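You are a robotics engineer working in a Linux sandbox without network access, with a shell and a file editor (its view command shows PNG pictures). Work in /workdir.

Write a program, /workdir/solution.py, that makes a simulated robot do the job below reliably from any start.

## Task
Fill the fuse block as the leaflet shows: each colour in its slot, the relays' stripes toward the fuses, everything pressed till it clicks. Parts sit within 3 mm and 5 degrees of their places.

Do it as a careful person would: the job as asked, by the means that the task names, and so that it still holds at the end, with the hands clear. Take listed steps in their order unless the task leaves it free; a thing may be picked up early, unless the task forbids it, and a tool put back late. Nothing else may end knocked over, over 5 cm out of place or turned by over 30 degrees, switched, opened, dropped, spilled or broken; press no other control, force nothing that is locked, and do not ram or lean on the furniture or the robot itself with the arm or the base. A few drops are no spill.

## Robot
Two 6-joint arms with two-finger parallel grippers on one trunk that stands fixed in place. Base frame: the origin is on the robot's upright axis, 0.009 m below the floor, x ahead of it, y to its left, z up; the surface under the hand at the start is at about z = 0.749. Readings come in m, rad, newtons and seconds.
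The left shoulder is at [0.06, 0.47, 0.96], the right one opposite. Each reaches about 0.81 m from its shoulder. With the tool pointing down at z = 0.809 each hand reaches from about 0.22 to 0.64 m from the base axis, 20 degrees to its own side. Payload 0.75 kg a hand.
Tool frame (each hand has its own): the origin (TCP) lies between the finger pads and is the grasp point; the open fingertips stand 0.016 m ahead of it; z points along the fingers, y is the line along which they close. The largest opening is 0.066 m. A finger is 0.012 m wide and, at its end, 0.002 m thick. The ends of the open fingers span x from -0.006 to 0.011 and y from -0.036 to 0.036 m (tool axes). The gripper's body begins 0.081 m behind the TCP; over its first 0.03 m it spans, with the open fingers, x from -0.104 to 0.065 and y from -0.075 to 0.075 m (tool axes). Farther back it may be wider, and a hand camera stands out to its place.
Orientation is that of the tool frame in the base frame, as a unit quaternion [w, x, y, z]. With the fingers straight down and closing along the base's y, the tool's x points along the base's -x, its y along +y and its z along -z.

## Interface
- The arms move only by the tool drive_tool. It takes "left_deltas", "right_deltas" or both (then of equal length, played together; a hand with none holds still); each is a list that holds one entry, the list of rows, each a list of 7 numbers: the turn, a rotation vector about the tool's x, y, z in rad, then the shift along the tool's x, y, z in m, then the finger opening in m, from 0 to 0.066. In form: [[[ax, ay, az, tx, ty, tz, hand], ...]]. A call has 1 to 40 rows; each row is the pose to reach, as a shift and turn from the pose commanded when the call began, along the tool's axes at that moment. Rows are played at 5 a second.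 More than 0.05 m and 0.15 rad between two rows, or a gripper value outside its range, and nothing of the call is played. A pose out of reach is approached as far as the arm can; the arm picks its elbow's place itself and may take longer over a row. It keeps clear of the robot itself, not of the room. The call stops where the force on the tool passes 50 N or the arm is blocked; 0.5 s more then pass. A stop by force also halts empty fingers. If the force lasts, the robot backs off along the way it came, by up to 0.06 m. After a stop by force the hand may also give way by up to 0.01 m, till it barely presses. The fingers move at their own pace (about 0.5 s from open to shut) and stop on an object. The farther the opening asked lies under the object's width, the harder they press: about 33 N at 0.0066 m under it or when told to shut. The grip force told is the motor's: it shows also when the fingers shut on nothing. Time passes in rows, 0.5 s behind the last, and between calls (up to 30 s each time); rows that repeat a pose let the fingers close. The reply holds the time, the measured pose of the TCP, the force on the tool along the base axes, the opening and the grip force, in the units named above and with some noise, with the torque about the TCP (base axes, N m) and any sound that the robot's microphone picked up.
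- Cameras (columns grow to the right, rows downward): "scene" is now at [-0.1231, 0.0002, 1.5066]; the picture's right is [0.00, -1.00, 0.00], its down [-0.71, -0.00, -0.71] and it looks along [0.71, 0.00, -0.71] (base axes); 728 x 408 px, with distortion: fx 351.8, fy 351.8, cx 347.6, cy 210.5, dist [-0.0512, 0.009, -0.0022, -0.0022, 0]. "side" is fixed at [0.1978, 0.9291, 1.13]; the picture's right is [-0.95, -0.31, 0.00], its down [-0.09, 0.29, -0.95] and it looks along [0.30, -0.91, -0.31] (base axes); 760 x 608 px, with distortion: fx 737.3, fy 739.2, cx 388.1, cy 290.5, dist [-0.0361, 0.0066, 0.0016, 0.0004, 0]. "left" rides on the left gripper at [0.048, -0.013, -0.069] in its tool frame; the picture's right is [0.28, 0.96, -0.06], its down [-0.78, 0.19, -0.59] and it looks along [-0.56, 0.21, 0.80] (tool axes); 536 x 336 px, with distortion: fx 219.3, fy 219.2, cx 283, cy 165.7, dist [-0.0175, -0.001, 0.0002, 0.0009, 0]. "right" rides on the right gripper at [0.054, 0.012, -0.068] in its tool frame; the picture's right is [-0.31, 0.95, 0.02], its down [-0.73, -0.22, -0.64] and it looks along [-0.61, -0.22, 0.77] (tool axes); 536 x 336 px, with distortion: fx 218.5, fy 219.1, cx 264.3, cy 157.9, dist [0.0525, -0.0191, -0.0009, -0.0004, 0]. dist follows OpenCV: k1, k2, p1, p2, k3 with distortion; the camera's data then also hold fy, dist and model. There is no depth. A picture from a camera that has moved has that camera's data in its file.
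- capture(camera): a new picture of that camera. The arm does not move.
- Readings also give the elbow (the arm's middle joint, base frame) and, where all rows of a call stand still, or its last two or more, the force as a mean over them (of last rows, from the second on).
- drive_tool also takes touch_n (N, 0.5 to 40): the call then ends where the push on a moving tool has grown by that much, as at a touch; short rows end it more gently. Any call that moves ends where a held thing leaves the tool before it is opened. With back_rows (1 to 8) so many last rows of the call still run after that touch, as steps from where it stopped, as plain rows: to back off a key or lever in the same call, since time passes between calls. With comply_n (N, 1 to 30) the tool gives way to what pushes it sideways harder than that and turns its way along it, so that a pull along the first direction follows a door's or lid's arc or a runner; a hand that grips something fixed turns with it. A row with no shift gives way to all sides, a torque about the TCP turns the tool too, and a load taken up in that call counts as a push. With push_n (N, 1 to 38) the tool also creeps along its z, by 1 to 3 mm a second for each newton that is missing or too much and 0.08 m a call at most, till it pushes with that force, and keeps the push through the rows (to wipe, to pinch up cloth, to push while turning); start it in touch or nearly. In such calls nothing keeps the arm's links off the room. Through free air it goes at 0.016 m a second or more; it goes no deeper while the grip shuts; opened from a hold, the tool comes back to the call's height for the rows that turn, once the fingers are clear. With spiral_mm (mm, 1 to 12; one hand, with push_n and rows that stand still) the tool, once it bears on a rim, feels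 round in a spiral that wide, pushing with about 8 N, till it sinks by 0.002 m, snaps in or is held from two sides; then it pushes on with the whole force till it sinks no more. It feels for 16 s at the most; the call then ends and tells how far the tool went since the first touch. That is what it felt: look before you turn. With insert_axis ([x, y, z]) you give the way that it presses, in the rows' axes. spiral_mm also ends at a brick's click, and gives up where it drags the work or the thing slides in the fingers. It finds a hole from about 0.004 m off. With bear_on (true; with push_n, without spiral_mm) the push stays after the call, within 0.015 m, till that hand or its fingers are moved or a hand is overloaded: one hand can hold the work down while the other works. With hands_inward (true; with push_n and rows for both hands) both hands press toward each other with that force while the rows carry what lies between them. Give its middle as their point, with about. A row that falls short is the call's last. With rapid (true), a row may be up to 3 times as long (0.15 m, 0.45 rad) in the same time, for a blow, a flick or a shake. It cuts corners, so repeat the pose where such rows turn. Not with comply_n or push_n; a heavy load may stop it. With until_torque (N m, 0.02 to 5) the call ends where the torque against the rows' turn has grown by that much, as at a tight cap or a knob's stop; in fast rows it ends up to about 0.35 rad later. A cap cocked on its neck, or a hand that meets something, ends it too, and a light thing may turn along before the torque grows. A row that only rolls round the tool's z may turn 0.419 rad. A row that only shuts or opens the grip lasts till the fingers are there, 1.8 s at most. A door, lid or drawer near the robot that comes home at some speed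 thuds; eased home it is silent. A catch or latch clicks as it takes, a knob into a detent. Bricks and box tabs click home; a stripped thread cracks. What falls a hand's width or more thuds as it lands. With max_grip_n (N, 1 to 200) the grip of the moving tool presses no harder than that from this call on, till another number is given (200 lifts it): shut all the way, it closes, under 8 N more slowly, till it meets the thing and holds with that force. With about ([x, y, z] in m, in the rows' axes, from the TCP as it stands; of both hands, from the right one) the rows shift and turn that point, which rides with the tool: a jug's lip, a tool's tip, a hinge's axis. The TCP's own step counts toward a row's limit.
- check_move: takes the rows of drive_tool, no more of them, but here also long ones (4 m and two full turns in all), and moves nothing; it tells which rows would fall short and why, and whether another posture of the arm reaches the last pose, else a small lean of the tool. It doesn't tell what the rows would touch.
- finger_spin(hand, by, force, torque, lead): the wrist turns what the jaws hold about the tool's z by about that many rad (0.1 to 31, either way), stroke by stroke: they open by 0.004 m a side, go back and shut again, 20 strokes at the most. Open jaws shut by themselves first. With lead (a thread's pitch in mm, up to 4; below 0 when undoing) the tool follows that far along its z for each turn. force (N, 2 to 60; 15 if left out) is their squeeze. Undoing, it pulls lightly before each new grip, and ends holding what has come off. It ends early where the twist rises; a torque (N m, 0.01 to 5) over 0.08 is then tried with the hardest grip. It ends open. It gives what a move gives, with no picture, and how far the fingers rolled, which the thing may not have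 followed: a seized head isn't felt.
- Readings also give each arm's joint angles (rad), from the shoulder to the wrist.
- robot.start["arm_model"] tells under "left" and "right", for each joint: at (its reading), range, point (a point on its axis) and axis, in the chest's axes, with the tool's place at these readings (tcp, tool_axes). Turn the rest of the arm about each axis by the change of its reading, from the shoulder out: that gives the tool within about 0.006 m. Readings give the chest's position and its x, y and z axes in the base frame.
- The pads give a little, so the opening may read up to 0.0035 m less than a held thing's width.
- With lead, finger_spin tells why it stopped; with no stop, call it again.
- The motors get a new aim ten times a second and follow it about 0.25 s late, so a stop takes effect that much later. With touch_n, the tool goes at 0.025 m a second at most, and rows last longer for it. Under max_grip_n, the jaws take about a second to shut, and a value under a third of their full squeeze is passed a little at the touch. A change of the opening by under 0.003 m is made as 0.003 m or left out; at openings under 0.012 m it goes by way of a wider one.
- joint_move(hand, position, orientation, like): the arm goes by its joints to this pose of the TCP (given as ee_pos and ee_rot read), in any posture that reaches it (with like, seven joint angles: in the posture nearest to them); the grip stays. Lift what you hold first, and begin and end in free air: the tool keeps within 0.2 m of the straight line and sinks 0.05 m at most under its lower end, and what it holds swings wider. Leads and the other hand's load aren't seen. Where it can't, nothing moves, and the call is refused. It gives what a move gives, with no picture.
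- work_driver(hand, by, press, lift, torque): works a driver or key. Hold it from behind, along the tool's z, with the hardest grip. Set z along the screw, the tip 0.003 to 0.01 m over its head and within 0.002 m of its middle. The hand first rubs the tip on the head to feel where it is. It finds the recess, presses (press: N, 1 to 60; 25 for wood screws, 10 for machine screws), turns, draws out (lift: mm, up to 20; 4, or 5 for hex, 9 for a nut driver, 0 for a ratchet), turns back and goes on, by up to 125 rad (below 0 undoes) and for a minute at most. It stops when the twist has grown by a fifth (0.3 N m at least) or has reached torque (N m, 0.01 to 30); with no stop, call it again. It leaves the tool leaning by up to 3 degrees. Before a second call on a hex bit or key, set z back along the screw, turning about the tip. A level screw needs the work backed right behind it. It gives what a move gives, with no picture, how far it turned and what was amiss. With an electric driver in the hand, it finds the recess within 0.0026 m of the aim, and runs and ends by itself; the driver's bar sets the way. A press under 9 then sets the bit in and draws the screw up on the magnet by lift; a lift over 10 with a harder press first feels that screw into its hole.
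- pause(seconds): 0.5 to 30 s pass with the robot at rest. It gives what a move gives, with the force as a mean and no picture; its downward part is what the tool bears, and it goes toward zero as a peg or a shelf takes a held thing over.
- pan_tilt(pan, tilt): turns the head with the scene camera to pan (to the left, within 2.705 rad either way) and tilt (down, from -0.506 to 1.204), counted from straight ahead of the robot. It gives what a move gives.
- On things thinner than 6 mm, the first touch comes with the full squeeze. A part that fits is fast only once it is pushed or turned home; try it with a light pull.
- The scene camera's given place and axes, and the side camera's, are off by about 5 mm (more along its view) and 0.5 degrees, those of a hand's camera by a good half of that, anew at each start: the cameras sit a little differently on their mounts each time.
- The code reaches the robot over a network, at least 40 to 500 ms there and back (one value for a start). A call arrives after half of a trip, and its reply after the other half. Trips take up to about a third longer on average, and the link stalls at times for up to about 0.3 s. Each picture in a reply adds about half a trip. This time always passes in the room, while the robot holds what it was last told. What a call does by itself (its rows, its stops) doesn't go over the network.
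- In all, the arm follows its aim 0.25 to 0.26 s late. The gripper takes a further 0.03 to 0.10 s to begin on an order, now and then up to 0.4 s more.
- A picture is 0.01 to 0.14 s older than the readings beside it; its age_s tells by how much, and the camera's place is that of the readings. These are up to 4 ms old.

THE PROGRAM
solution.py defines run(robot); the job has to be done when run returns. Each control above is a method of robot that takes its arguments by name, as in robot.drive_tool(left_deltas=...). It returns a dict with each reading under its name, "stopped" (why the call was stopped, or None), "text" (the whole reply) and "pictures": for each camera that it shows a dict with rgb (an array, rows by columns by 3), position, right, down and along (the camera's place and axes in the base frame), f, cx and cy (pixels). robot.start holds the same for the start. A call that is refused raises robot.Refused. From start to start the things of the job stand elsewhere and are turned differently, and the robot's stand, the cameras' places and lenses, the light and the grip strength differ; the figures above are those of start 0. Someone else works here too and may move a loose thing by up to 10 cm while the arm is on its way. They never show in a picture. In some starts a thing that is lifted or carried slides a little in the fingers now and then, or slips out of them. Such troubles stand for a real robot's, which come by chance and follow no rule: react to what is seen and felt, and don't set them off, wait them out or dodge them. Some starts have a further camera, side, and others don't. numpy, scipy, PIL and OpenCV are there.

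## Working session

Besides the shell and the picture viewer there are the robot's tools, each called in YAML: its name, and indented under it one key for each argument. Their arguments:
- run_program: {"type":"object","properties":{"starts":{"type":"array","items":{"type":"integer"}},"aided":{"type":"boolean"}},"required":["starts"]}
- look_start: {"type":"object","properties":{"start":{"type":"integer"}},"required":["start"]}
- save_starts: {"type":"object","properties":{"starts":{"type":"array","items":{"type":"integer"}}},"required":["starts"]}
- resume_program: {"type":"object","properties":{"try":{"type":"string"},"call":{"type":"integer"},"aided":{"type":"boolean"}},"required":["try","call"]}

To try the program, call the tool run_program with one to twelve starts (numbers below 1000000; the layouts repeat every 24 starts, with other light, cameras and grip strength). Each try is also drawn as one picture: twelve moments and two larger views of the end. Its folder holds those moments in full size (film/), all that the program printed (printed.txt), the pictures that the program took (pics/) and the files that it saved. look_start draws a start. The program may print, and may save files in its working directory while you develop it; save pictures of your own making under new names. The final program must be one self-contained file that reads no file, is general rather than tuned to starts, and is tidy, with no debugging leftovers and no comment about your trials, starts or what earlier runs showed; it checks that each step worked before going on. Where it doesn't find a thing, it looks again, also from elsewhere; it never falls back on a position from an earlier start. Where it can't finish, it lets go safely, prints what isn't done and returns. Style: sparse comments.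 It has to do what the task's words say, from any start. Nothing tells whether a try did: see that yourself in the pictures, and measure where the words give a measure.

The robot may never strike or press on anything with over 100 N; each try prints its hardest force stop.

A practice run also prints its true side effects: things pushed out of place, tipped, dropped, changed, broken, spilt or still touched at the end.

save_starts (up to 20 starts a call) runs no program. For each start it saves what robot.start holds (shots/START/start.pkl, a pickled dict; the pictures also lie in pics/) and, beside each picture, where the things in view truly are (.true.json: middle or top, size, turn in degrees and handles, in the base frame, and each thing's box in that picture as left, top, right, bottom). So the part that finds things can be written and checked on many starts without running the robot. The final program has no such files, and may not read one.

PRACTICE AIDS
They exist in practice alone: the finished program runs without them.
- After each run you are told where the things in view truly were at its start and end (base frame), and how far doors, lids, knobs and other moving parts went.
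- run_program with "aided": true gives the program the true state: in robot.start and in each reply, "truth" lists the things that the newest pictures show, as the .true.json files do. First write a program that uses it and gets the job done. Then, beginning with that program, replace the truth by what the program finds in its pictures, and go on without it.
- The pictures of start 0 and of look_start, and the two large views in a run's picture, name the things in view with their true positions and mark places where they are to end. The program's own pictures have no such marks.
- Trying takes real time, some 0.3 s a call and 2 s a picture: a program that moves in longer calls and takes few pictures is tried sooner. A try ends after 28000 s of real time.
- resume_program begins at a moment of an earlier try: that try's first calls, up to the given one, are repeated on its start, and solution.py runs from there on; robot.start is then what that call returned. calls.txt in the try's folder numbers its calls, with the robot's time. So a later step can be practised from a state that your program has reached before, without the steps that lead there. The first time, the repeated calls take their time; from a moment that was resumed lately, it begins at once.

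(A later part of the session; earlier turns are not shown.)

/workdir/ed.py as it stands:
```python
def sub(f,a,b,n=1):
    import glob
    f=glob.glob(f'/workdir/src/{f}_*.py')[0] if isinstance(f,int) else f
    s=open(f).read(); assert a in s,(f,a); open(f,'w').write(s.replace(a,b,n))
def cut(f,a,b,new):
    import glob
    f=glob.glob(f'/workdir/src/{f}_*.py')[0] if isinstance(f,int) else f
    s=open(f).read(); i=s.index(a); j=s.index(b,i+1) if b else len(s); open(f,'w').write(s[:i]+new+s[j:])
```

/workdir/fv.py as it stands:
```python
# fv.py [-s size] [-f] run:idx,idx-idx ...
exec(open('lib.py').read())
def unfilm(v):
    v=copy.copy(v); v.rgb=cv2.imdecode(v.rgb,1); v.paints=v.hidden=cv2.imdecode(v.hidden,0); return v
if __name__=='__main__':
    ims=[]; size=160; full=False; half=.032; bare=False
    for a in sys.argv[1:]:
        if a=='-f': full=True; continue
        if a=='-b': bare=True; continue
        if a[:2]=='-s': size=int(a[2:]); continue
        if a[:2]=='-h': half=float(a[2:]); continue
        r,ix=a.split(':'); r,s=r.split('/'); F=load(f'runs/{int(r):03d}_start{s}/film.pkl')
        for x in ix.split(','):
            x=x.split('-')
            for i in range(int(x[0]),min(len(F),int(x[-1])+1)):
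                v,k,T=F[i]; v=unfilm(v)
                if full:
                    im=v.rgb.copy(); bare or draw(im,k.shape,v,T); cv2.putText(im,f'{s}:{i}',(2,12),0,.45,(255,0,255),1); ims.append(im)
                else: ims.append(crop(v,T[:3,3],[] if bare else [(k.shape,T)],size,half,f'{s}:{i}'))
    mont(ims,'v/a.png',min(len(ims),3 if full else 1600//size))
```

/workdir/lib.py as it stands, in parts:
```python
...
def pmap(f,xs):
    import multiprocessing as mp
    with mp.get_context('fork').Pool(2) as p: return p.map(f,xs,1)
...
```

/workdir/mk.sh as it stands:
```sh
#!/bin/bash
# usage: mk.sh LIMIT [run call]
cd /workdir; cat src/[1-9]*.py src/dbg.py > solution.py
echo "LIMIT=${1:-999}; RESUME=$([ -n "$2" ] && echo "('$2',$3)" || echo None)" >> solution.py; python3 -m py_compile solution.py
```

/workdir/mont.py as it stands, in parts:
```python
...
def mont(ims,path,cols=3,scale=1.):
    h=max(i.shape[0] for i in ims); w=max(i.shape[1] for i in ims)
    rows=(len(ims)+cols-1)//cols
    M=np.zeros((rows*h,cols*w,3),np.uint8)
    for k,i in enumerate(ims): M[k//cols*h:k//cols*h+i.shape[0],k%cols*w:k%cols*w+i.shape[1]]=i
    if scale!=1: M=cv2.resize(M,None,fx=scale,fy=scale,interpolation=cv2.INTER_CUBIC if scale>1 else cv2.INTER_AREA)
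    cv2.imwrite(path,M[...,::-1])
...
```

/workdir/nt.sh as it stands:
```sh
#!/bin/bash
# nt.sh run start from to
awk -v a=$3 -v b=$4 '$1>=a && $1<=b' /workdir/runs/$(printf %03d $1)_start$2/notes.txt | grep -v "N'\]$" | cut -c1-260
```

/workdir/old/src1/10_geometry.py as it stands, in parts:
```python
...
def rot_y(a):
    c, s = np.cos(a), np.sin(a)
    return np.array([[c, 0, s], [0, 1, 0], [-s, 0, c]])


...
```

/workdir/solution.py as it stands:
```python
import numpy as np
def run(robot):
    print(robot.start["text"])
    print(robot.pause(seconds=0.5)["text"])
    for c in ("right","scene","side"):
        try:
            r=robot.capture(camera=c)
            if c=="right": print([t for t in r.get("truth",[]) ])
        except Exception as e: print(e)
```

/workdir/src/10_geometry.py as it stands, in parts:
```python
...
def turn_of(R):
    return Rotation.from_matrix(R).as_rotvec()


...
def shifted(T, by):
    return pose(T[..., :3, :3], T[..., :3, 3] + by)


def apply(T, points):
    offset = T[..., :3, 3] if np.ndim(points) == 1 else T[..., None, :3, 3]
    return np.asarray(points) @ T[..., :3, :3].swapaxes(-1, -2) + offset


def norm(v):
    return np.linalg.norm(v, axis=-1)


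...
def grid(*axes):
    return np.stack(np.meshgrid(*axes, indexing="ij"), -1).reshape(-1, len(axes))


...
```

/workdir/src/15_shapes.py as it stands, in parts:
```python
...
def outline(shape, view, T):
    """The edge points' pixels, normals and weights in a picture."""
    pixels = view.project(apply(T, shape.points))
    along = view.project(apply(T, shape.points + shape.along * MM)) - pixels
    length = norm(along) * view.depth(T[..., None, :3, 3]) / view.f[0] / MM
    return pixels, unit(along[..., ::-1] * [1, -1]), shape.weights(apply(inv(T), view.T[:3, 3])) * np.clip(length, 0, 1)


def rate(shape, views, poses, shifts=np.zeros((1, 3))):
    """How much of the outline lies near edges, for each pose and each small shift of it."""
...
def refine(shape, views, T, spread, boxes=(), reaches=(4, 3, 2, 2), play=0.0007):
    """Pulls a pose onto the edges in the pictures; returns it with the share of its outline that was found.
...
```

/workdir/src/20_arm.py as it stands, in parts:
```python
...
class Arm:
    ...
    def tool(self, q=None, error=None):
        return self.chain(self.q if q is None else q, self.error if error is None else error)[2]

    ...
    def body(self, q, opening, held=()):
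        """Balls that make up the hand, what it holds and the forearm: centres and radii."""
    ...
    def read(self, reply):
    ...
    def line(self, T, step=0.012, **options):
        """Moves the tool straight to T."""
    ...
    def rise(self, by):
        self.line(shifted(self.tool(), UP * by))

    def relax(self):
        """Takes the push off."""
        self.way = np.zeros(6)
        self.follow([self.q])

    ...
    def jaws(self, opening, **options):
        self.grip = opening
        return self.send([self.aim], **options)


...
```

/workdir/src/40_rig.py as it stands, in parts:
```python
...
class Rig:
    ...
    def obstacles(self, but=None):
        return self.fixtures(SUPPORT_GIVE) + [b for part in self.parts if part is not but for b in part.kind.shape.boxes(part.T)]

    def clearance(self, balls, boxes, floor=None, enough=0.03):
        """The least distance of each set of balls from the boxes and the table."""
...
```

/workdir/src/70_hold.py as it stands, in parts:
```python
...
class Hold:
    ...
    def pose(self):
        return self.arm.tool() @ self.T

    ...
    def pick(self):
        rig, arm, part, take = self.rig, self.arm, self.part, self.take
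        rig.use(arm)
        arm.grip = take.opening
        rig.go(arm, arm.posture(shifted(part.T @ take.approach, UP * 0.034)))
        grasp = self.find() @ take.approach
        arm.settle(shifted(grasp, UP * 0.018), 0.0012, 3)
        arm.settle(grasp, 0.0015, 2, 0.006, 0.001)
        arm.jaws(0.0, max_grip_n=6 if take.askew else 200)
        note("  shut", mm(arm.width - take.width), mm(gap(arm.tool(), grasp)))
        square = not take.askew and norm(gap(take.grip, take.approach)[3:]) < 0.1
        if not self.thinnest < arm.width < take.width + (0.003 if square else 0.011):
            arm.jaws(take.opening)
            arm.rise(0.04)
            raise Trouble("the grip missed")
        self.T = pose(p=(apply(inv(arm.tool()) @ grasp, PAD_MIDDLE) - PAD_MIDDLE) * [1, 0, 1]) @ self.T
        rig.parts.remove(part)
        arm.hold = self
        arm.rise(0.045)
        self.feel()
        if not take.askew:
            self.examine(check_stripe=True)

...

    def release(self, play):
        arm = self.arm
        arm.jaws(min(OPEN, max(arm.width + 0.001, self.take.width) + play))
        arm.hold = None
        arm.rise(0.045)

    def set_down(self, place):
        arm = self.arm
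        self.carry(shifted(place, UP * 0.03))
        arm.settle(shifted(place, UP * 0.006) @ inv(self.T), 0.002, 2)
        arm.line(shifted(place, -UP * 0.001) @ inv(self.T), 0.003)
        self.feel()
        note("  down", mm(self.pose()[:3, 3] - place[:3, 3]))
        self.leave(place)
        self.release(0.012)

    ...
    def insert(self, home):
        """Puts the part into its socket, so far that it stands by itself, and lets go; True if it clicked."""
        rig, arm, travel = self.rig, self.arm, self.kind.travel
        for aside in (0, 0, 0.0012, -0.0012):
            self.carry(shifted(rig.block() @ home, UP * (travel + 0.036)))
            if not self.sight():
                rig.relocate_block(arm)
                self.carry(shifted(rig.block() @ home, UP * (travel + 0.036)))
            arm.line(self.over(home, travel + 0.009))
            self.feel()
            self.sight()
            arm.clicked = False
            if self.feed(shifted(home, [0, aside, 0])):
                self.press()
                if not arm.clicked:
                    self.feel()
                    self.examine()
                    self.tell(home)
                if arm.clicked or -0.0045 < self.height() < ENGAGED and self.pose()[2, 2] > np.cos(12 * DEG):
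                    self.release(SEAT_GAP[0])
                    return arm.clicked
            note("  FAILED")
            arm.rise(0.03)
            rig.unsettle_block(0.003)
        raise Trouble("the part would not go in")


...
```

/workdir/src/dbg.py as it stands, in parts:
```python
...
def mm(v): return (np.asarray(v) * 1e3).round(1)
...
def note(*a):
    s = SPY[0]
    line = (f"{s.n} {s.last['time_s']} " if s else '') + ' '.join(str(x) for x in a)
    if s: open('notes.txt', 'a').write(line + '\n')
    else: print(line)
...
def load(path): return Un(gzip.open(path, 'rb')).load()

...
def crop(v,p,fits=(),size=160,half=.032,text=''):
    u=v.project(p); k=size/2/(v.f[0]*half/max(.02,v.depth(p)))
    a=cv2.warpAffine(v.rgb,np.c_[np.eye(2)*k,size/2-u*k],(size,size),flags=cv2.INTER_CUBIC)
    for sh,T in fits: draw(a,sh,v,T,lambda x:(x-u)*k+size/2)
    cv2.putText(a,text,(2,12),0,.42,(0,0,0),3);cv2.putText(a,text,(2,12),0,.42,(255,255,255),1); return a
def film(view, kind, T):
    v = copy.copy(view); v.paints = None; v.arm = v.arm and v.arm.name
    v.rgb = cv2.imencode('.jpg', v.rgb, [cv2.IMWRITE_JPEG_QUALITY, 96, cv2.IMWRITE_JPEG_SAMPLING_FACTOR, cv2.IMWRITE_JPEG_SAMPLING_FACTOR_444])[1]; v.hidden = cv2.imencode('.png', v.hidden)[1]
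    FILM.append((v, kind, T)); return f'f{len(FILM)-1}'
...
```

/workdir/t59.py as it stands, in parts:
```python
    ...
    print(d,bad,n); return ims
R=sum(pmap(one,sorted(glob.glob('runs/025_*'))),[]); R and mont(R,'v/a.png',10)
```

resume_program:
  try: "runs/030_start37"
  call: 771
  aided: true

```text
start 37: the program ran to its end; ended at 1299 s after 4 calls; force stops 0; side effects: pdc cover is still touched; picture: runs/031_start37/film.png
truly, at the start (base frame, m): fuse block middle [0.542, 0.064, 0.776], turned -85.0 degrees; cube relay middle [0.653, -0.368, 0.756], turned -44.0 degrees; cube relay middle [0.55, -0.206, 0.771], turned -50.0 degrees; cube relay middle [0.545, -0.151, 0.771], turned -137.0 degrees; cube relay middle [0.403, -0.21, 0.756], turned 14.0 degrees; cube relay middle [0.687, -0.236, 0.756], turned 146.0 degrees; flasher can middle [0.423, -0.165, 0.757], turned -78.0 degrees; blade fuse middle [0.381, 0.392, 0.753], turned -147.0 degrees; blade fuse middle [0.439, 0.407, 0.751], turned 112.0 degrees; blade fuse middle [0.584, 0.419, 0.746], turned -84.0 degrees; blade fuse middle [0.332, 0.214, 0.746], turned -171.0 degrees; blade fuse middle [0.428, -0.001, 0.746], turned -171.0 degrees; blade fuse middle [0.448, 0.25, 0.761], turned 97.0 degrees; blade fuse middle [0.461, 0.312, 0.769], turned -83.0 degrees; blade fuse middle [0.505, 0.317, 0.769], turned -83.0 degrees; blade fuse middle [0.69, 0.375, 0.746], turned -110.0 degrees
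truly, at the end (base frame, m): fuse block middle [0.54, 0.063, 0.776], turned -86.0 degrees; cube relay middle [0.572, 0.178, 0.8], turned -86.0 degrees; cube relay middle [0.585, -0.002, 0.8], turned -86.0 degrees; cube relay middle [0.582, 0.043, 0.8], turned -86.0 degrees; cube relay middle [0.578, 0.088, 0.8], turned -86.0 degrees; cube relay middle [0.575, 0.133, 0.8], turned -86.0 degrees; flasher can middle [0.589, -0.047, 0.803], turned -88.0 degrees; blade fuse middle [0.5, 0.037, 0.797], turned 94.0 degrees; blade fuse middle [0.529, 0.13, 0.797], turned 94.0 degrees; blade fuse middle [0.503, -0.007, 0.797], turned 94.0 degrees; blade fuse middle [0.536, 0.04, 0.797], turned 94.0 degrees; blade fuse middle [0.493, 0.127, 0.797], turned 94.0 degrees; blade fuse middle [0.543, -0.05, 0.797], turned 94.0 degrees; blade fuse middle [0.497, 0.082, 0.797], turned 94.0 degrees; blade fuse middle [0.539, -0.005, 0.797], turned -86.0 degrees; blade fuse middle [0.49, 0.172, 0.797], turned 94.0 degrees
 angles: [0.935, 0.883, 0.0, 1.169, -0.768, 0.969, -1.546]
right_elbow: [0.2203, -0.2531, 1.104]
chest position: [0.0002, 0.0001, 0.9602]
chest axes: [[1.0, 0.0, -0.0003], [0.0, 1.0, -0.0002], [0.0003, 0.0002, 1.0]]
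head pan, tilt: [0.0, 0.901]
[{'name': 'fuse block', 'centre': [0.54, 0.063, 0.776], 'size': [0.3, 0.15, 0.068], 'yaw': -86.0, 'tilt': 0, 'foot_top_z': [0.742, 0.81]}, {'name': 'cube relay', 'centre': [0.572, 0.178, 0.8], 'size': [0.028, 0.028, 0.037], 'yaw': -86.0, 'tilt': 0, 'foot_top_z': [0.781, 0.818]}, {'name': 'cube relay', 'centre': [0.585, -0.002, 0.8], 'size': [0.028, 0.028, 0.037], 'yaw': -86.0, 'tilt': 0, 'foot_top_z': [0.781, 0.819]}, {'name': 'cube relay', 'centre': [0.582, 0.043, 0.8], 'size': [0.028, 0.028, 0.037], 'yaw': -86.0, 'tilt': 0, 'foot_top_z': [0.781, 0.819]}, {'name': 'cube relay', 'centre': [0.578, 0.088, 0.8], 'size': [0.028, 0.028, 0.037], 'yaw': -86.0, 'tilt': 0, 'foot_top_z': [0.781, 0.818]}, {'name': 'cube relay', 'centre': [0.575, 0.133, 0.8], 'size': [0.028, 0.028, 0.037], 'yaw': -86.0, 'tilt': 1, 'foot_top_z': [0.782, 0.819]}, {'name': 'flasher can', 'centre': [0.589, -0.047, 0.803], 'size': [0.03, 0.03, 0.043], 'yaw': -88.0, 'tilt': 0, 'foot_top_z': [0.781, 0.824]}, {'name': 'blade fuse', 'centre': [0.5, 0.037, 0.797], 'size': [0.029, 0.009, 0.034], 'yaw': 94.0, 'tilt': 0, 'foot_top_z': [0.78, 0.814]}, {'name': 'blade fuse', 'centre': [0.529, 0.13, 0.797], 'size': [0.029, 0.009, 0.034], 'yaw': 94.0, 'tilt': 1, 'foot_top_z': [0.78, 0.814]}, {'name': 'blade fuse', 'centre': [0.503, -0.007, 0.797], 'size': [0.029, 0.009, 0.034], 'yaw': 94.0, 'tilt': 1, 'foot_top_z': [0.78, 0.815]}, {'name': 'blade fuse', 'centre': [0.536, 0.04, 0.797], 'size': [0.029, 0.009, 0.034], 'yaw': 94.0, 'tilt': 0, 'foot_top_z': [0.78, 0.814]}, {'name': 'blade fuse', 'centre': [0.493, 0.127, 0.797], 'size': [0.029, 0.009, 0.034], 'yaw': 94.0, 'tilt': 1, 'foot_top_z': [0.78, 0.815]}, {'name': 'blade fuse', 'centre': [0.543, -0.05, 0.797], 'size': [0.029, 0.009, 0.034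], 'yaw': 94.0, 'tilt': 0, 'foot_top_z': [0.78, 0.814]}, {'name': 'blade fuse', 'centre': [0.497, 0.082, 0.797], 'size': [0.029, 0.009, 0.034], 'yaw': 94.0, 'tilt': 0, 'foot_top_z': [0.78, 0.814]}, {'name': 'blade fuse', 'centre': [0.539, -0.005, 0.797], 'size': [0.029, 0.009, 0.034], 'yaw': -86.0, 'tilt': 0, 'foot_top_z': [0.78, 0.814]}, {'name': 'blade fuse', 'centre': [0.49, 0.172, 0.797], 'size': [0.029, 0.009, 0.034], 'yaw': 94.0, 'tilt': 1, 'foot_top_z': [0.78, 0.815]}]
```

```bash
cd /workdir && grep -v "^\[" runs/031_start37/printed.txt | grep -E "right|time|heard"; ls runs/031_start37/pics | tail; python3 - <<'E'
import glob,cv2,numpy as np
fs=sorted(glob.glob('runs/031_start37/pics/*.png'))[-3:]
ims=[cv2.imread(f) for f in fs]; print(fs,[i.shape for i in ims])
r=[i for f,i in zip(fs,ims) if 'right' in f][-1]; s=[i for f,i in zip(fs,ims) if 'scene' in f][-1]
a=cv2.resize(r,None,fx=2,fy=2,interpolation=cv2.INTER_CUBIC); b=cv2.resize(s[140:252,320:432],None,fx=6,fy=6,interpolation=cv2.INTER_CUBIC)
cv2.imwrite('v/a.png',np.hstack([a,b]))
E
```

```text
time_s: 1296.8
right_ee_pos: [0.4976, -0.0704, 0.8079]
right_ee_rot: [0.042, 0.938, -0.118, 0.323]
right_contact_force: [20.8, 25.0, -23.5]
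right_wrist_torque: [0.17, -0.01, 0.03]
right_gripper_width: 0.0281
right_finger_force: 5.7
right_joint angles: [0.934, 0.883, 0.0, 1.169, -0.768, 0.967, -1.546]
right_elbow: [0.2203, -0.2531, 1.104]
right joints allow a turn about the tool's z of: [4.538, -1.396]
time_s: 1297.9
right_ee_pos: [0.4968, -0.0704, 0.8083]
right_ee_rot: [0.043, 0.938, -0.118, 0.323]
right_contact_force: [20.8, 24.9, -23.3]
right_mean force: [20.35, 25.25, -23.5]
right_wrist_torque: [0.19, -0.02, 0.07]
right_gripper_width: 0.0277
right_finger_force: 5.0
right_joint angles: [0.935, 0.883, 0.0, 1.169, -0.768, 0.969, -1.546]
right_elbow: [0.2203, -0.2531, 1.104]
828_right.json
828_right.png
829_scene.json
829_scene.png
830_side.json
830_side.png
['runs/031_start37/pics/828_right.png', 'runs/031_start37/pics/829_scene.png', 'runs/031_start37/pics/830_side.png'] [(336, 536, 3), (408, 728, 3), (608, 760, 3)]
```

View /workdir/v/a.png

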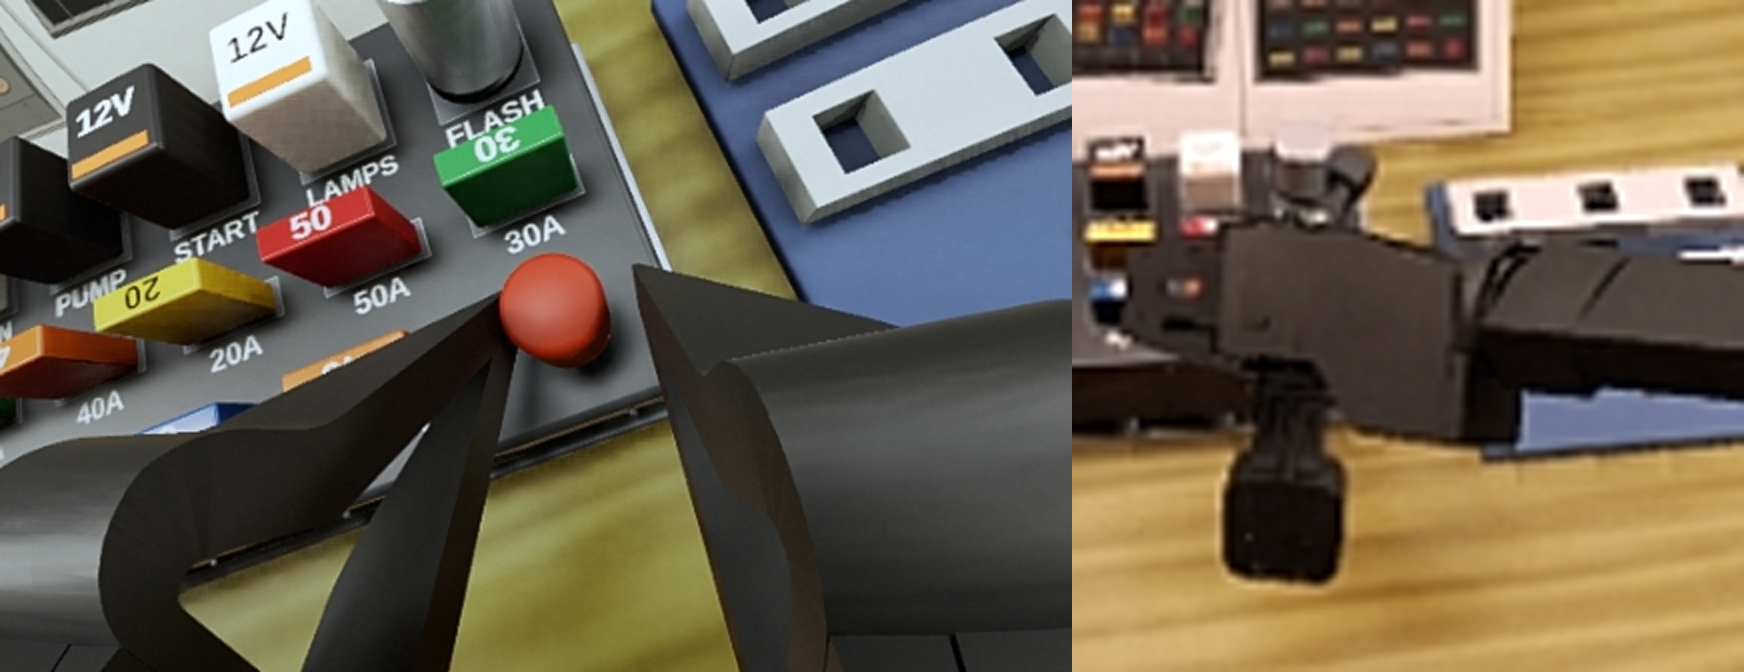

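```bash
cd /workdir && python3 - <<'E'
from ed import *
sub(20,'''    def relax(self):''','''    def withdraw(self):
        """Lifts the open fingers off a part in stages; one that catches on it is eased aside."""
        goal = self.tool()[2, 3] + 0.036
        for _ in range(7):
            T = shifted(self.tool(), UP * 0.023)
            force = self.line(T)[self.name + "_contact_force"]
            note("    withdraw", mm(self.tool()[:3, 3] - T[:3, 3]), force, mm(self.width - self.grip))
            if self.tool()[2, 3] > goal:
                return
            if self.tool()[2, 3] < T[2, 3] - 0.01:
                note("  CAUGHT")
                self.line(self.tool() @ pose(p=[0, 0.003 * np.sign(force @ T[:3, 1]), 0]))

    def relax(self):''')
cut(70,"    def release(self, play):","    def set_down",'''    def release(self):
        """Opens the fingers as far as the things around allow, and lifts them off."""
        rig, arm, plays = self.rig, self.arm, np.arange(4, 13) * MM
        spans = np.minimum(OPEN, max(arm.width + 0.001, self.take.width) + plays)
        room = [rig.clearance(arm.body(arm.q, span), rig.obstacles(self.part), 0) for span in spans]
        arm.jaws(spans[np.argmax(np.minimum(room, plays / 2) + plays / 10)])
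        note("  release", mm(arm.grip - spans[0] + 0.004), mm(room))
        arm.hold = None
        arm.withdraw()

''')
sub(70,"self.release(0.012)","self.release()")
sub(70,"self.release(SEAT_GAP[0])","self.release()")
sub(70,"""            arm.jaws(take.opening)
            arm.rise(0.04)""","""            arm.jaws(take.opening)
            arm.withdraw()""")
E
./mk.sh 80 030_start37 771; cat >> solution.py <<'E'
_work = Job.work
def work(self):
    self.rig.arms[1].withdraw(); _work(self)
Job.work = work
E
./nt.sh 30 36 647 700
```

```text
647 1199.2 SEATED 16
647 1199.2 ==== seat 13 fuse red cpu 189 wall 1806 rss 744
647 1199.2  plan 4.0 0 red-fuse(0.43,0.19,t90,w0.87)
654 1213.2  inspect left 3 red-fuse(0.43,0.19,t90,w0.87) -> red-fuse(0.43,0.19,t90,w0.86) [ 0.5 -1.  -0.6] 0.33 9 f130 f131 f132
654 1213.2  take 4.8 tilt 30 60 lean 0  [ 0.  4. -1.] 29.2 42.2
656 1216.4   hover 0.81 [ 0.1 -0.2 -0.4] f133
657 1218.4     settle [-0.7 -0.3 -0.1]
658 1220.4     settle [-2.5  1.6 -9. ]
659 1221.8     settle [-2.1  1.2 -6.4]
660 1223.5   shut -1.2 [ 6.5 -1.   5.8 -5.5 21.7 -1.1]
662 1225.7     wide 0.3 0.69 [  -0.2    3.6    0.3 -143.3    3.9    7.1]
662 1225.7   held 0.69 [-1.5  0.2 -3.2] [ 0.2  8.2 -0.4] f134
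664 1230.8   held 0.64 [ 0.1  0.  -0. ] [ 0.1 -0.  -0.1] f135
664 1230.8   block 10 7.7 [ 0.4  0.3  0.  -2.2]
666 1233.3   held 0.68 [ 0.1  0.2 -0.1] [-0.   0.1  0. ] f136
666 1233.3   block 11 4.0 [-0.4  0.1  0.   1.5]
667 1235.1     settle [-0.5 -0.5 -0.6]
668 1236.9     settle [-0.7  0.4 -2.3]
669 1238.3     settle [-0.8  0.4 -1.2]
670 1239.5     settle [-0.7  0.3  0.1]
671 1241.7   height 1.6 [-1.  -1.7] False
672 1246.7   height 0.6 [-0.5 -3.1] False
673 1251.5   height 0.0 [-0.9 -1.9] False
674 1256.3   height -0.4 [-0.9 -1.1] False
674 1256.3   FAILED
677 1259.5   held 0.67 [ 0.1 -0.2  0. ] [ 0.   0.1 -0.1] f137
677 1259.5   block 9 6.8 [ 0.5 -0.2  0.  -2.1]
679 1262.0   held 0.65 [ 0.1  0.1 -0. ] [0.  0.1 0. ] f138
679 1262.0   block 9 4.9 [-0.7  0.1 -0.   1.3]
680 1263.9     settle [-0.3 -0.4 -0.2]
681 1265.5     settle [-0.7  0.  -2. ]
682 1266.9     settle [-0.6 -0.2 -1.4]
683 1269.2   height 0.8 [-0.8 -1.4] False
684 1274.0   height 0.2 [-1.  -2.7] False
685 1279.0   height -0.3 [-0.9 -2.3] False
686 1283.8   height -0.7 [-1.1 -1.9] False
686 1283.8   FAILED
689 1287.0   held 0.68 [ 0.1  0.1 -0.1] [ 0. -0. -0.] f139
689 1287.0   block 10 6.1 [ 0.7 -0.1  0.  -1.2]
691 1289.4   held 0.66 [ 0.2  0.2 -0. ] [-0.   0.   0.1] f140
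691 1289.4   block 9 1.7 [-0.4  0.1  0.   2.2]
692 1291.2     settle [-0.5 -0.  -0.6]
693 1293.0     settle [-1.   0.8 -1.7]
694 1294.2     settle [ 0.7 -0.5 -1. ]
695 1295.4     settle [-0.1  0.6 -1.7]
696 1298.0   height 0.9 [-1.8 -0.3] False
697 1302.9   height 0.7 [-1.5 -2.1] False
698 1307.7   height -0.2 [-0.8 -1.9] False
699 1312.5   height -0.6 [-1.3  0.6] False
699 1312.5   FAILED
```

resume_program:
  try: "runs/030_start37"
  call: 771

```text
start 37: the program ran to its end; ended at 1330 s after 17 calls; force stops 0; side effects: none; picture: runs/032_start37/film.png
truly, at the start (base frame, m): fuse block middle [0.542, 0.064, 0.776], turned -85.0 degrees; cube relay middle [0.653, -0.368, 0.756], turned -44.0 degrees; cube relay middle [0.55, -0.206, 0.771], turned -50.0 degrees; cube relay middle [0.545, -0.151, 0.771], turned -137.0 degrees; cube relay middle [0.403, -0.21, 0.756], turned 14.0 degrees; cube relay middle [0.687, -0.236, 0.756], turned 146.0 degrees; flasher can middle [0.423, -0.165, 0.757], turned -78.0 degrees; blade fuse middle [0.381, 0.392, 0.753], turned -147.0 degrees; blade fuse middle [0.439, 0.407, 0.751], turned 112.0 degrees; blade fuse middle [0.584, 0.419, 0.746], turned -84.0 degrees; blade fuse middle [0.332, 0.214, 0.746], turned -171.0 degrees; blade fuse middle [0.428, -0.001, 0.746], turned -171.0 degrees; blade fuse middle [0.448, 0.25, 0.761], turned 97.0 degrees; blade fuse middle [0.461, 0.312, 0.769], turned -83.0 degrees; blade fuse middle [0.505, 0.317, 0.769], turned -83.0 degrees; blade fuse middle [0.69, 0.375, 0.746], turned -110.0 degrees
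truly, at the end (base frame, m): fuse block middle [0.54, 0.063, 0.776], turned -86.0 degrees; cube relay middle [0.572, 0.178, 0.8], turned -86.0 degrees; cube relay middle [0.585, -0.002, 0.8], turned -86.0 degrees; cube relay middle [0.582, 0.043, 0.8], turned -86.0 degrees; cube relay middle [0.578, 0.088, 0.8], turned -86.0 degrees; cube relay middle [0.575, 0.133, 0.8], turned -86.0 degrees; flasher can middle [0.589, -0.047, 0.803], turned -88.0 degrees; blade fuse middle [0.5, 0.037, 0.797], turned 94.0 degrees; blade fuse middle [0.529, 0.13, 0.797], turned 94.0 degrees; blade fuse middle [0.503, -0.007, 0.797], turned 94.0 degrees; blade fuse middle [0.536, 0.04, 0.797], turned 94.0 degrees; blade fuse middle [0.493, 0.127, 0.797], turned 94.0 degrees; blade fuse middle [0.543, -0.05, 0.797], turned 94.0 degrees; blade fuse middle [0.497, 0.082, 0.797], turned 94.0 degrees; blade fuse middle [0.539, -0.005, 0.797], turned -86.0 degrees; blade fuse middle [0.49, 0.172, 0.797], turned 94.0 degrees
steps 1
```

```bash
cd /workdir && cut -c1-200 runs/032_start37/notes.txt; python3 fv.py -s260 30/36:133-143
```

```text
772 1298.4     withdraw [-1.9  1.8  2.2] [1.3, 3.4, -3.1] 0.1
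773 1299.9     withdraw [ 0.3 -1.1  0.8] [1.2, 0.8, -3.9] 0.1
773 1299.9 ==== seat 0 relay black cpu 2 wall 11 rss 130
787 1324.6 final f0 f1 f2 f3 f4 f5
787 1324.6   check 5 5 0.82 0.57 2.8
787 1324.6   check 4 5 0.83 0.68 1.3
787 1324.6   check 3 5 0.83 0.66 1.0
787 1324.6   check 2 5 0.85 0.57 2.6
787 1324.6   check 1 4 0.8 0.57 3.5
787 1324.6   check 0 4 0.86 0.59 2.3
787 1324.6   check 10 5 0.83 0.63 1.5
787 1324.6   check 9 5 0.86 0.62 1.7
787 1324.6   check 11 5 0.81 0.59 1.7
787 1324.6   check 8 6 0.85 0.65 2.2
787 1324.6   check 7 6 0.79 0.65 1.3
787 1324.6   check 6 6 0.85 0.78 0.6
787 1324.6   check 16 3 0.89 0.83 1.8
787 1324.6   check 15 4 0.82 0.81 1.1
787 1324.6   check 14 4 0.84 0.83 1.0
787 1324.6   check 13 5 0.91 0.9 0.9
787 1324.6   check 12 5 0.9 0.82 0.8
787 1324.6   check 17 2 0.91 0.89 1.2
```

View /workdir/v/a.png

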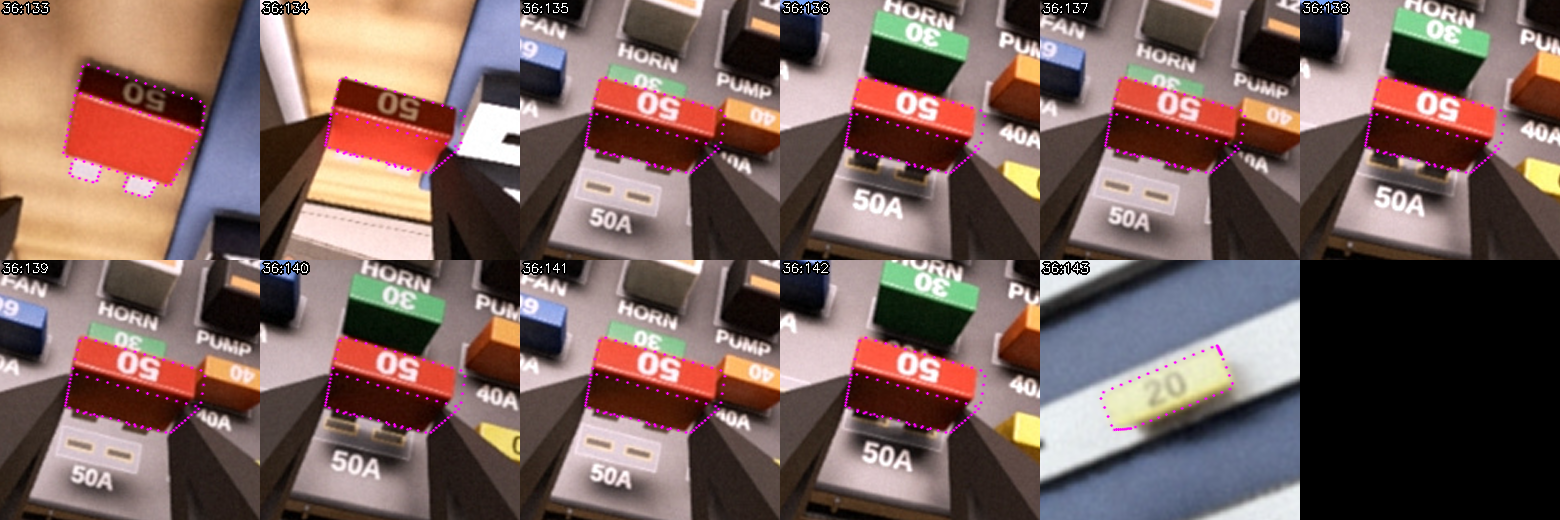

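```bash
cd /workdir && cat src/15_shapes.py | sed -n 60,156p
```

```text
def outline(shape, view, T):
    """The edge points' pixels, normals and weights in a picture."""
    pixels = view.project(apply(T, shape.points))
    along = view.project(apply(T, shape.points + shape.along * MM)) - pixels
    length = norm(along) * view.depth(T[..., None, :3, 3]) / view.f[0] / MM
    return pixels, unit(along[..., ::-1] * [1, -1]), shape.weights(apply(inv(T), view.T[:3, 3])) * np.clip(length, 0, 1)


def rate(shape, views, poses, shifts=np.zeros((1, 3))):
    """How much of the outline lies near edges, for each pose and each small shift of it."""
    total = 0
    for view in views:
        pixels, normals, weight = outline(shape, view, poses)
        keep = np.arange(len(poses))[:, None], np.argsort(-weight, 1)[:, :max(1, (weight > 0.2).sum(1).max())]
        pixels, normals, weight = pixels[keep].astype(np.float32), normals[keep], weight[keep].astype(np.float32)
        centre = poses[:, None, :3, 3]
        moves = (view.project(centre + shifts) - view.project(centre) + 0.5).astype(np.float32)
        h, w = view.size
        u, v = (np.clip(pixels[:, None, :, i] + moves[:, :, None, i], 0, n - 1).astype(np.int32) for i, n in enumerate((w, h)))
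        layer = np.round(heading(normals) * 8 / np.pi).astype(np.int32) % 8
        near = view.edges.ravel()[(layer[:, None] * h + v) * w + u]
        total = total + (near @ weight[..., None])[..., 0] / (weight.sum(1, keepdims=True) + 1)
    return total / 255 / len(views)


def find_edges(view, pixels, normals, reach):
    """How far along its normal each point's edge lies, and how clear it is."""
    steps = np.arange(-reach - 3, reach + 3.1, 0.5)
    across = pixels[:, None] + normals[:, None] * steps[:, None]
    aside = normals[:, None, ::-1] * [1, -1]
    colour = sample(view.lab, np.array([across - aside, across, across + aside])).mean(0)
    slope = norm(colour[:, 2:] - colour[:, :-2])
    left, s, right = slope[:, 4:-6], slope[:, 5:-5], slope[:, 6:-4]
    height = (s - np.minimum(slope[:, :-10], slope[:, 10:])) * (s >= left) * (s >= right)
    steps = steps[6:-6]
    best = np.arange(len(pixels)), (np.sqrt(np.clip(height, 0, 12)) * np.exp(-0.7 * (steps / reach) ** 2)).argmax(1)
    between = (right - left)[best] / np.maximum((2 * s - left - right)[best], 1e-3) / 4
    return steps[best[1]] + np.clip(between, -0.25, 0.25), ramp(height[best], 0.6, 2.5)


def refine(shape, views, T, spread, boxes=(), reaches=(4, 3, 2, 2), play=0.0007):
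    """Pulls a pose onto the edges in the pictures; returns it with the share of its outline that was found.

    Each picture may slip by the play, and blur may make the shape seem a little larger or smaller.
    """
    prior, swell, slips = T, 0, np.zeros((len(views), 2))
    scales = np.array([v.f[0] / max(v.depth(T[:3, 3]), 0.02) for v in views])
    stiffness = np.r_[spread, MM / np.ptp(shape.corners), np.repeat(play * scales, 2)] ** -2.0
    clear = [in_sight(apply(T, shape.points), v.T[:3, 3], boxes) for v in views]
    for reach in reaches:
        A = np.diag(stiffness)
        b = stiffness * np.r_[prior[:3, 3] - T[:3, 3], turn_of(prior[:3, :3] @ T[:3, :3].T), -swell, -slips.ravel()]
        found, total = 0, 3
        for k, view in enumerate(views):
            pixels, normals, weight = outline(shape, view, T @ pose(np.eye(3) * (1 + swell)))
            use = (weight > 0.1) & clear[k] & view.shows(pixels)
            if not use.any():
                continue
            normals, weight, points = normals[use], weight[use], apply(T, shape.points[use])
            miss, strength = find_edges(view, pixels[use] + slips[k], normals, reach)
            c, lever = (points - view.T[:3, 3]) @ view.T[:3, :3], points - T[:3, 3]
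            pull = np.c_[normals, -(normals * c[:, :2]).sum(1) / c[:, 2]] @ view.T[:3, :3].T * view.f[0] / c[:, 2:]
            J = np.zeros((len(points), len(b)))
            J[:, :7], J[:, 7 + 2 * k:9 + 2 * k] = np.c_[pull, np.cross(lever, pull), (lever * pull).sum(1)], normals
            trust = weight * strength / (1 + (miss / (0.35 * reach)) ** 2) / 0.5 ** 2
            A, b = A + J.T * trust @ J, b + J.T @ (trust * miss)
            found, total = found + weight * strength @ np.exp(-0.5 * miss ** 2), total + weight.sum()
        x = np.linalg.solve(A, b)
        T, swell, slips = pose(rot(x[3:6]) @ T[:3, :3], T[:3, 3] + x[:3]), swell + x[6], slips + x[7:].reshape(-1, 2)
    return T, found / total


def find_pattern(image, pattern, turns):
    """Where and at which turn a pattern correlates best with an image: score, pixel, turn."""
    n = int(norm(np.array(pattern.shape))) | 1
    image = cv2.copyMakeBorder(image, *[n // 2] * 4, cv2.BORDER_CONSTANT)
    centre = (np.array(pattern.shape[::-1]) - 1) / 2
    results = []
    for turn in turns:
        R = rot_z(turn)[:2, :2]
        turned = cv2.warpAffine(pattern, np.c_[R, n // 2 - R @ centre], (n, n))
        _, score, _, pixel = cv2.minMaxLoc(cv2.matchTemplate(image, turned, cv2.TM_CCORR))
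        results.append((score, pixel, turn))
    return max(results)


def ground_points(z, step):
    xs, ys = (np.arange(a, b, step) for a, b in AREA.T)
    return grid([z], ys, xs)[:, ::-1].reshape(len(ys), len(xs), 3)


def ground_plan(view, image, z, step):
    """An image of a view, redrawn on a level over the work area, and where that is seen."""
    points = ground_points(z, step)
    pixels = view.project(points)
    return sample(image, pixels), view.shows(pixels) & (view.depth(points) > 0.02)
```

```bash
cd /workdir && cat > t61.py <<'E'
__name__='x'
exec(open('fv.py').read())
__name__='__main__'
F=load('runs/030_start36/film.pkl'); ims=[]
for i in (134,135,136,137):
    v,kind,T0=F[i]; v=unfilm(v); views=[v]; t0=time.time()
    slides = pose(p=PAD_MIDDLE) @ pose(rot_y(np.arange(-40, 41, 2.5) * DEG)) @ pose(p=-PAD_MIDDLE) @ T0
    shifts = grid(np.arange(-8, 9), [0], np.arange(-8, 9)) * MM
    scores = rate(kind.shape, views, slides, shifts) - 8 * norm(shifts) - abs(np.linspace(-0.2, 0.2, len(slides)))[:, None]
    S=scores.reshape(len(slides),17,17); pk=np.argwhere(S==ndimage.maximum_filter(S,3)); pk=pk[np.argsort(-S[tuple(pk.T)])][:8]
    out=[]
    for a,b,c in pk:
        T,s=refine(kind.shape, views, shifted(slides[a], shifts[b*17+c]), SLIPPED, play=0.0002); out.append((s,T))
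        print(i,round(S[a,b,c],2),a-16,b-8,c-8,round(s,2),mm(T[:3,3]-T0[:3,3]),(turn_of(T[:3,:3]@T0[:3,:3].T)/DEG).round(1))
    print(time.time()-t0)
    s,T=max(out,key=lambda o:o[0]); ims.append(crop(v,T[:3,3],[(kind.shape,T)],380,.032,f'{i} {s:.2f}'))
mont(ims,'v/a.png',4)
E
python3 t61.py
```

```text
134 0.69 0 0 0 0.7 [ 0.   0.  -0.1] [ 0.1 -0.2 -0.3]
134 0.66 0 -1 2 0.7 [-0.6  0.2  1.1] [ 0.1 -0.2 -0.3]
134 0.66 0 1 -2 0.71 [ 0.6 -0.1 -1.3] [ 0.1 -0.1 -0.3]
134 0.62 0 -2 4 0.72 [-2.2 -0.3  5.1] [ 0.1 -2.2 -0.3]
134 0.61 0 2 -4 0.68 [ 1.7  0.  -3.6] [ 0.1  1.6 -0.3]
134 0.58 0 -3 6 0.72 [-2.8 -0.2  6.3] [ 0.1 -2.2 -0.3]
134 0.53 0 -4 8 0.71 [-3.4 -0.   7.6] [ 0.1 -2.2 -0.3]
134 0.53 9 -3 0 0.77 [-1.5 -0.3 -3.1] [ 0.2 22.4 -0.2]
0.1868758201599121
135 0.61 0 0 0 0.67 [ 0.2  0.  -0.4] [ 0.2  0.5 -0.3]
135 0.59 0 -1 2 0.65 [-0.5  0.1  1. ] [ 0.1 -0.1 -0.3]
135 0.58 -2 0 0 0.83 [-1.4 -0.5  2.9] [-0.1 -6.4 -0.6]
135 0.57 0 1 -2 0.68 [ 1.3  0.1 -2.7] [ 0.1  1.6 -0.3]
135 0.55 0 -2 4 0.65 [-2.  -0.3  4.5] [ 0.1 -1.7 -0.2]
135 0.55 0 -3 6 0.65 [-2.6 -0.1  5.8] [ 0.1 -1.7 -0.3]
135 0.54 0 2 -4 0.68 [ 1.8 -0.  -3.8] [ 0.1  1.7 -0.3]
135 0.52 9 -3 0 0.78 [-1.4  0.2 -3.5] [ 0.1 22.5 -0.2]
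0.10663890838623047
136 0.56 0 8 7 0.54 [ 7.6 -0.   7.4] [ 0.2  2.6 -0.3]
136 0.55 0 -1 2 0.62 [-0.2  0.   0.6] [-0.   0.1  0. ]
136 0.55 0 0 0 0.66 [ 0.7  0.1 -1.4] [-0.   0.7  0.1]
136 0.53 0 1 -2 0.66 [ 1.3 -0.1 -2.6] [-0.   0.9  0.1]
136 0.52 0 -2 4 0.59 [-2.1 -0.5  4.9] [-0.  -2.6 -0. ]
136 0.5 0 -6 -4 0.59 [-4.9  0.3 -6.3] [ 0.2 -1.3 -0.3]
136 0.5 0 -8 -1 0.63 [-6.1  0.4 -3.7] [ 0.1 -0.1 -0.1]
136 0.5 -4 -1 1 0.67 [-2.4 -0.6  3.5] [  0.  -11.1  -0.2]
0.10757684707641602
137 0.58 0 0 0 0.69 [ 0.5  0.1 -0.9] [ 0.1  0.8 -0.2]
137 0.56 0 -2 4 0.68 [-1.8 -0.2  4.2] [ 0.  -1.5 -0.2]
137 0.56 0 -1 2 0.67 [-0.7 -0.   1.6] [ 0.1 -0.1 -0.2]
137 0.56 0 1 -2 0.68 [ 1.1 -0.  -2. ] [ 0.1  0.8 -0.2]
137 0.52 0 -3 6 0.67 [-2.5 -0.1  5.6] [ 0.1 -1.6 -0.2]
137 0.52 4 -4 -5 0.75 [-3.2 -0.1 -6.1] [-0.   6.4  0.1]
137 0.52 4 -5 -3 0.75 [-3.9  0.  -4.9] [-0.   6.3  0.1]
137 0.51 0 2 -4 0.69 [ 1.6 -0.1 -3.2] [ 0.1  0.9 -0.2]
0.10645604133605957
```

View /workdir/v/a.png

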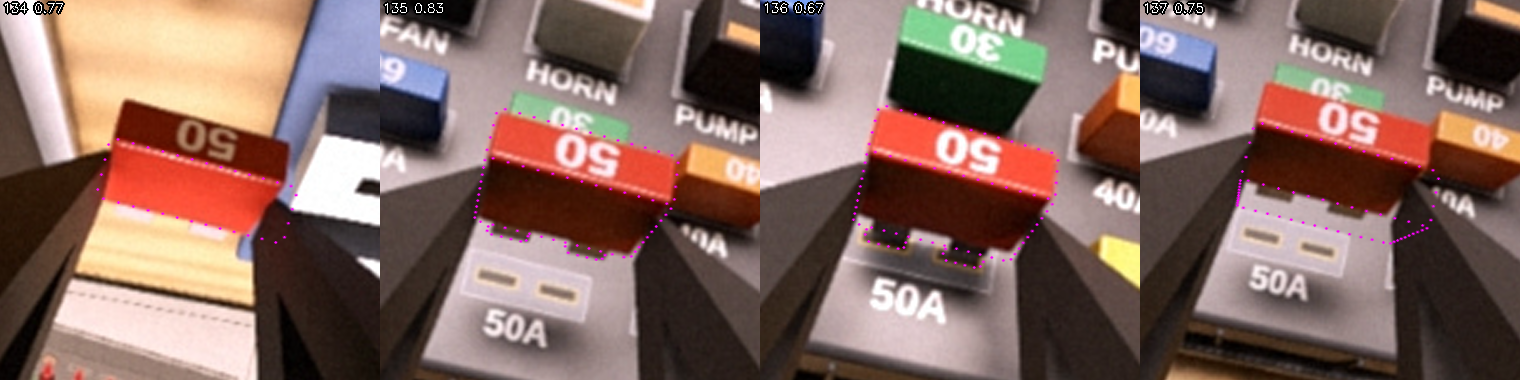

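```bash
cd /workdir && cat > t62.py <<'E'
__name__='x'
exec(open('fv.py').read())
__name__='__main__'
def wide(kind,views,T0,power,n,floor):
    T, share = refine(kind.shape, views, T0, STEADY, reaches=(5, 4, 3, 2), play=0.0002)
    if share>=floor: return T
    slides = pose(p=PAD_MIDDLE) @ pose(rot_y(np.arange(-40, 41, 2.5) * DEG)) @ pose(p=-PAD_MIDDLE) @ T0
    shifts = grid(np.arange(-8, 9), [0], np.arange(-8, 9)) * MM
    L=outline(kind.shape,views[0],slides)[2].sum(1); f=(L/L.max())**power
    pen=8 * norm(shifts) + abs(np.linspace(-0.2, 0.2, len(slides)))[:, None]
    scores = rate(kind.shape, views, slides, shifts)*f[:,None] - pen
    out=[]
    for i in np.argsort(-scores.max(1))[:n]:
        j=scores[i].argmax()
        U,s=refine(kind.shape, views, shifted(slides[i], shifts[j]), SLIPPED, play=0.0002); out.append((s*f[i]-pen[i,j]/2,s,U))
    _,s,U=max(out,key=lambda o:o[0])
    return U if s>share+(.15 if floor<.65 else .1) else T
V=[(0,1,.6),(.5,1,.6),(.5,4,.6),(.8,4,.6),(.5,4,.72),(.3,4,.72)]
def one(d):
    F=load(d+'/film.pkl'); rs=np.random.RandomState(1); out=[]
    for m in re.finditer(r'held ([\d.]+) .* f(\d+)',open(d+'/notes.txt').read()):
        v,kind,T0=F[int(m[2])]
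        if float(m[1])<.45 or d.endswith('36') and 134<=int(m[2])<=142: continue
        v=unfilm(v)
        for slip in (0,1):
            T1=pose(p=rs.randn(3)*[2.5,0.2,2.5]*MM*slip)@pose(p=PAD_MIDDLE) @ pose(rot_y(rs.randn()*7*slip * DEG)) @ pose(p=-PAD_MIDDLE) @ T0
            r=[]
            for var in V:
                E=inv(T0)@wide(kind,[v],T1,*var); r.append(norm(apply(E,UP*kind.shape.corners[:,2].min())[:2])<.0015 and E[2,2]>np.cos(4*DEG))
            out.append([KINDS.index(kind),slip,*r])
    return out
R=np.concatenate(pmap(one,sorted(glob.glob('runs/030_*')+glob.glob('runs/025_*'))))
for k in range(4):
    for s in (0,1):
        m=(R[:,0]==k)&(R[:,1]==s); print(KINDS[k].name,s,m.sum(),R[m,2:].mean(0).round(3))
E
time python3 t62.py
```

```text
fuse 0 454 [0.996 0.996 0.996 0.996 0.971 0.971]
fuse 1 454 [0.535 0.502 0.551 0.504 0.608 0.65 ]
relay 0 246 [1.    1.    0.992 0.992 0.947 0.947]
relay 1 246 [0.411 0.407 0.435 0.427 0.516 0.524]
can 0 53 [1. 1. 1. 1. 1. 1.]
can 1 53 [0.283 0.283 0.264 0.264 0.434 0.453]
cap 0 37 [1. 1. 1. 1. 1. 1.]
cap 1 37 [0.649 0.649 0.757 0.73  0.811 0.811]
real	1m50.020s
user	3m24.268s
sys	0m8.252s
```

```bash
cd /workdir && ./mk.sh 80 && mkdir -p old/v33 && cp src/*.py old/v33/
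```

```text
(no output)
```

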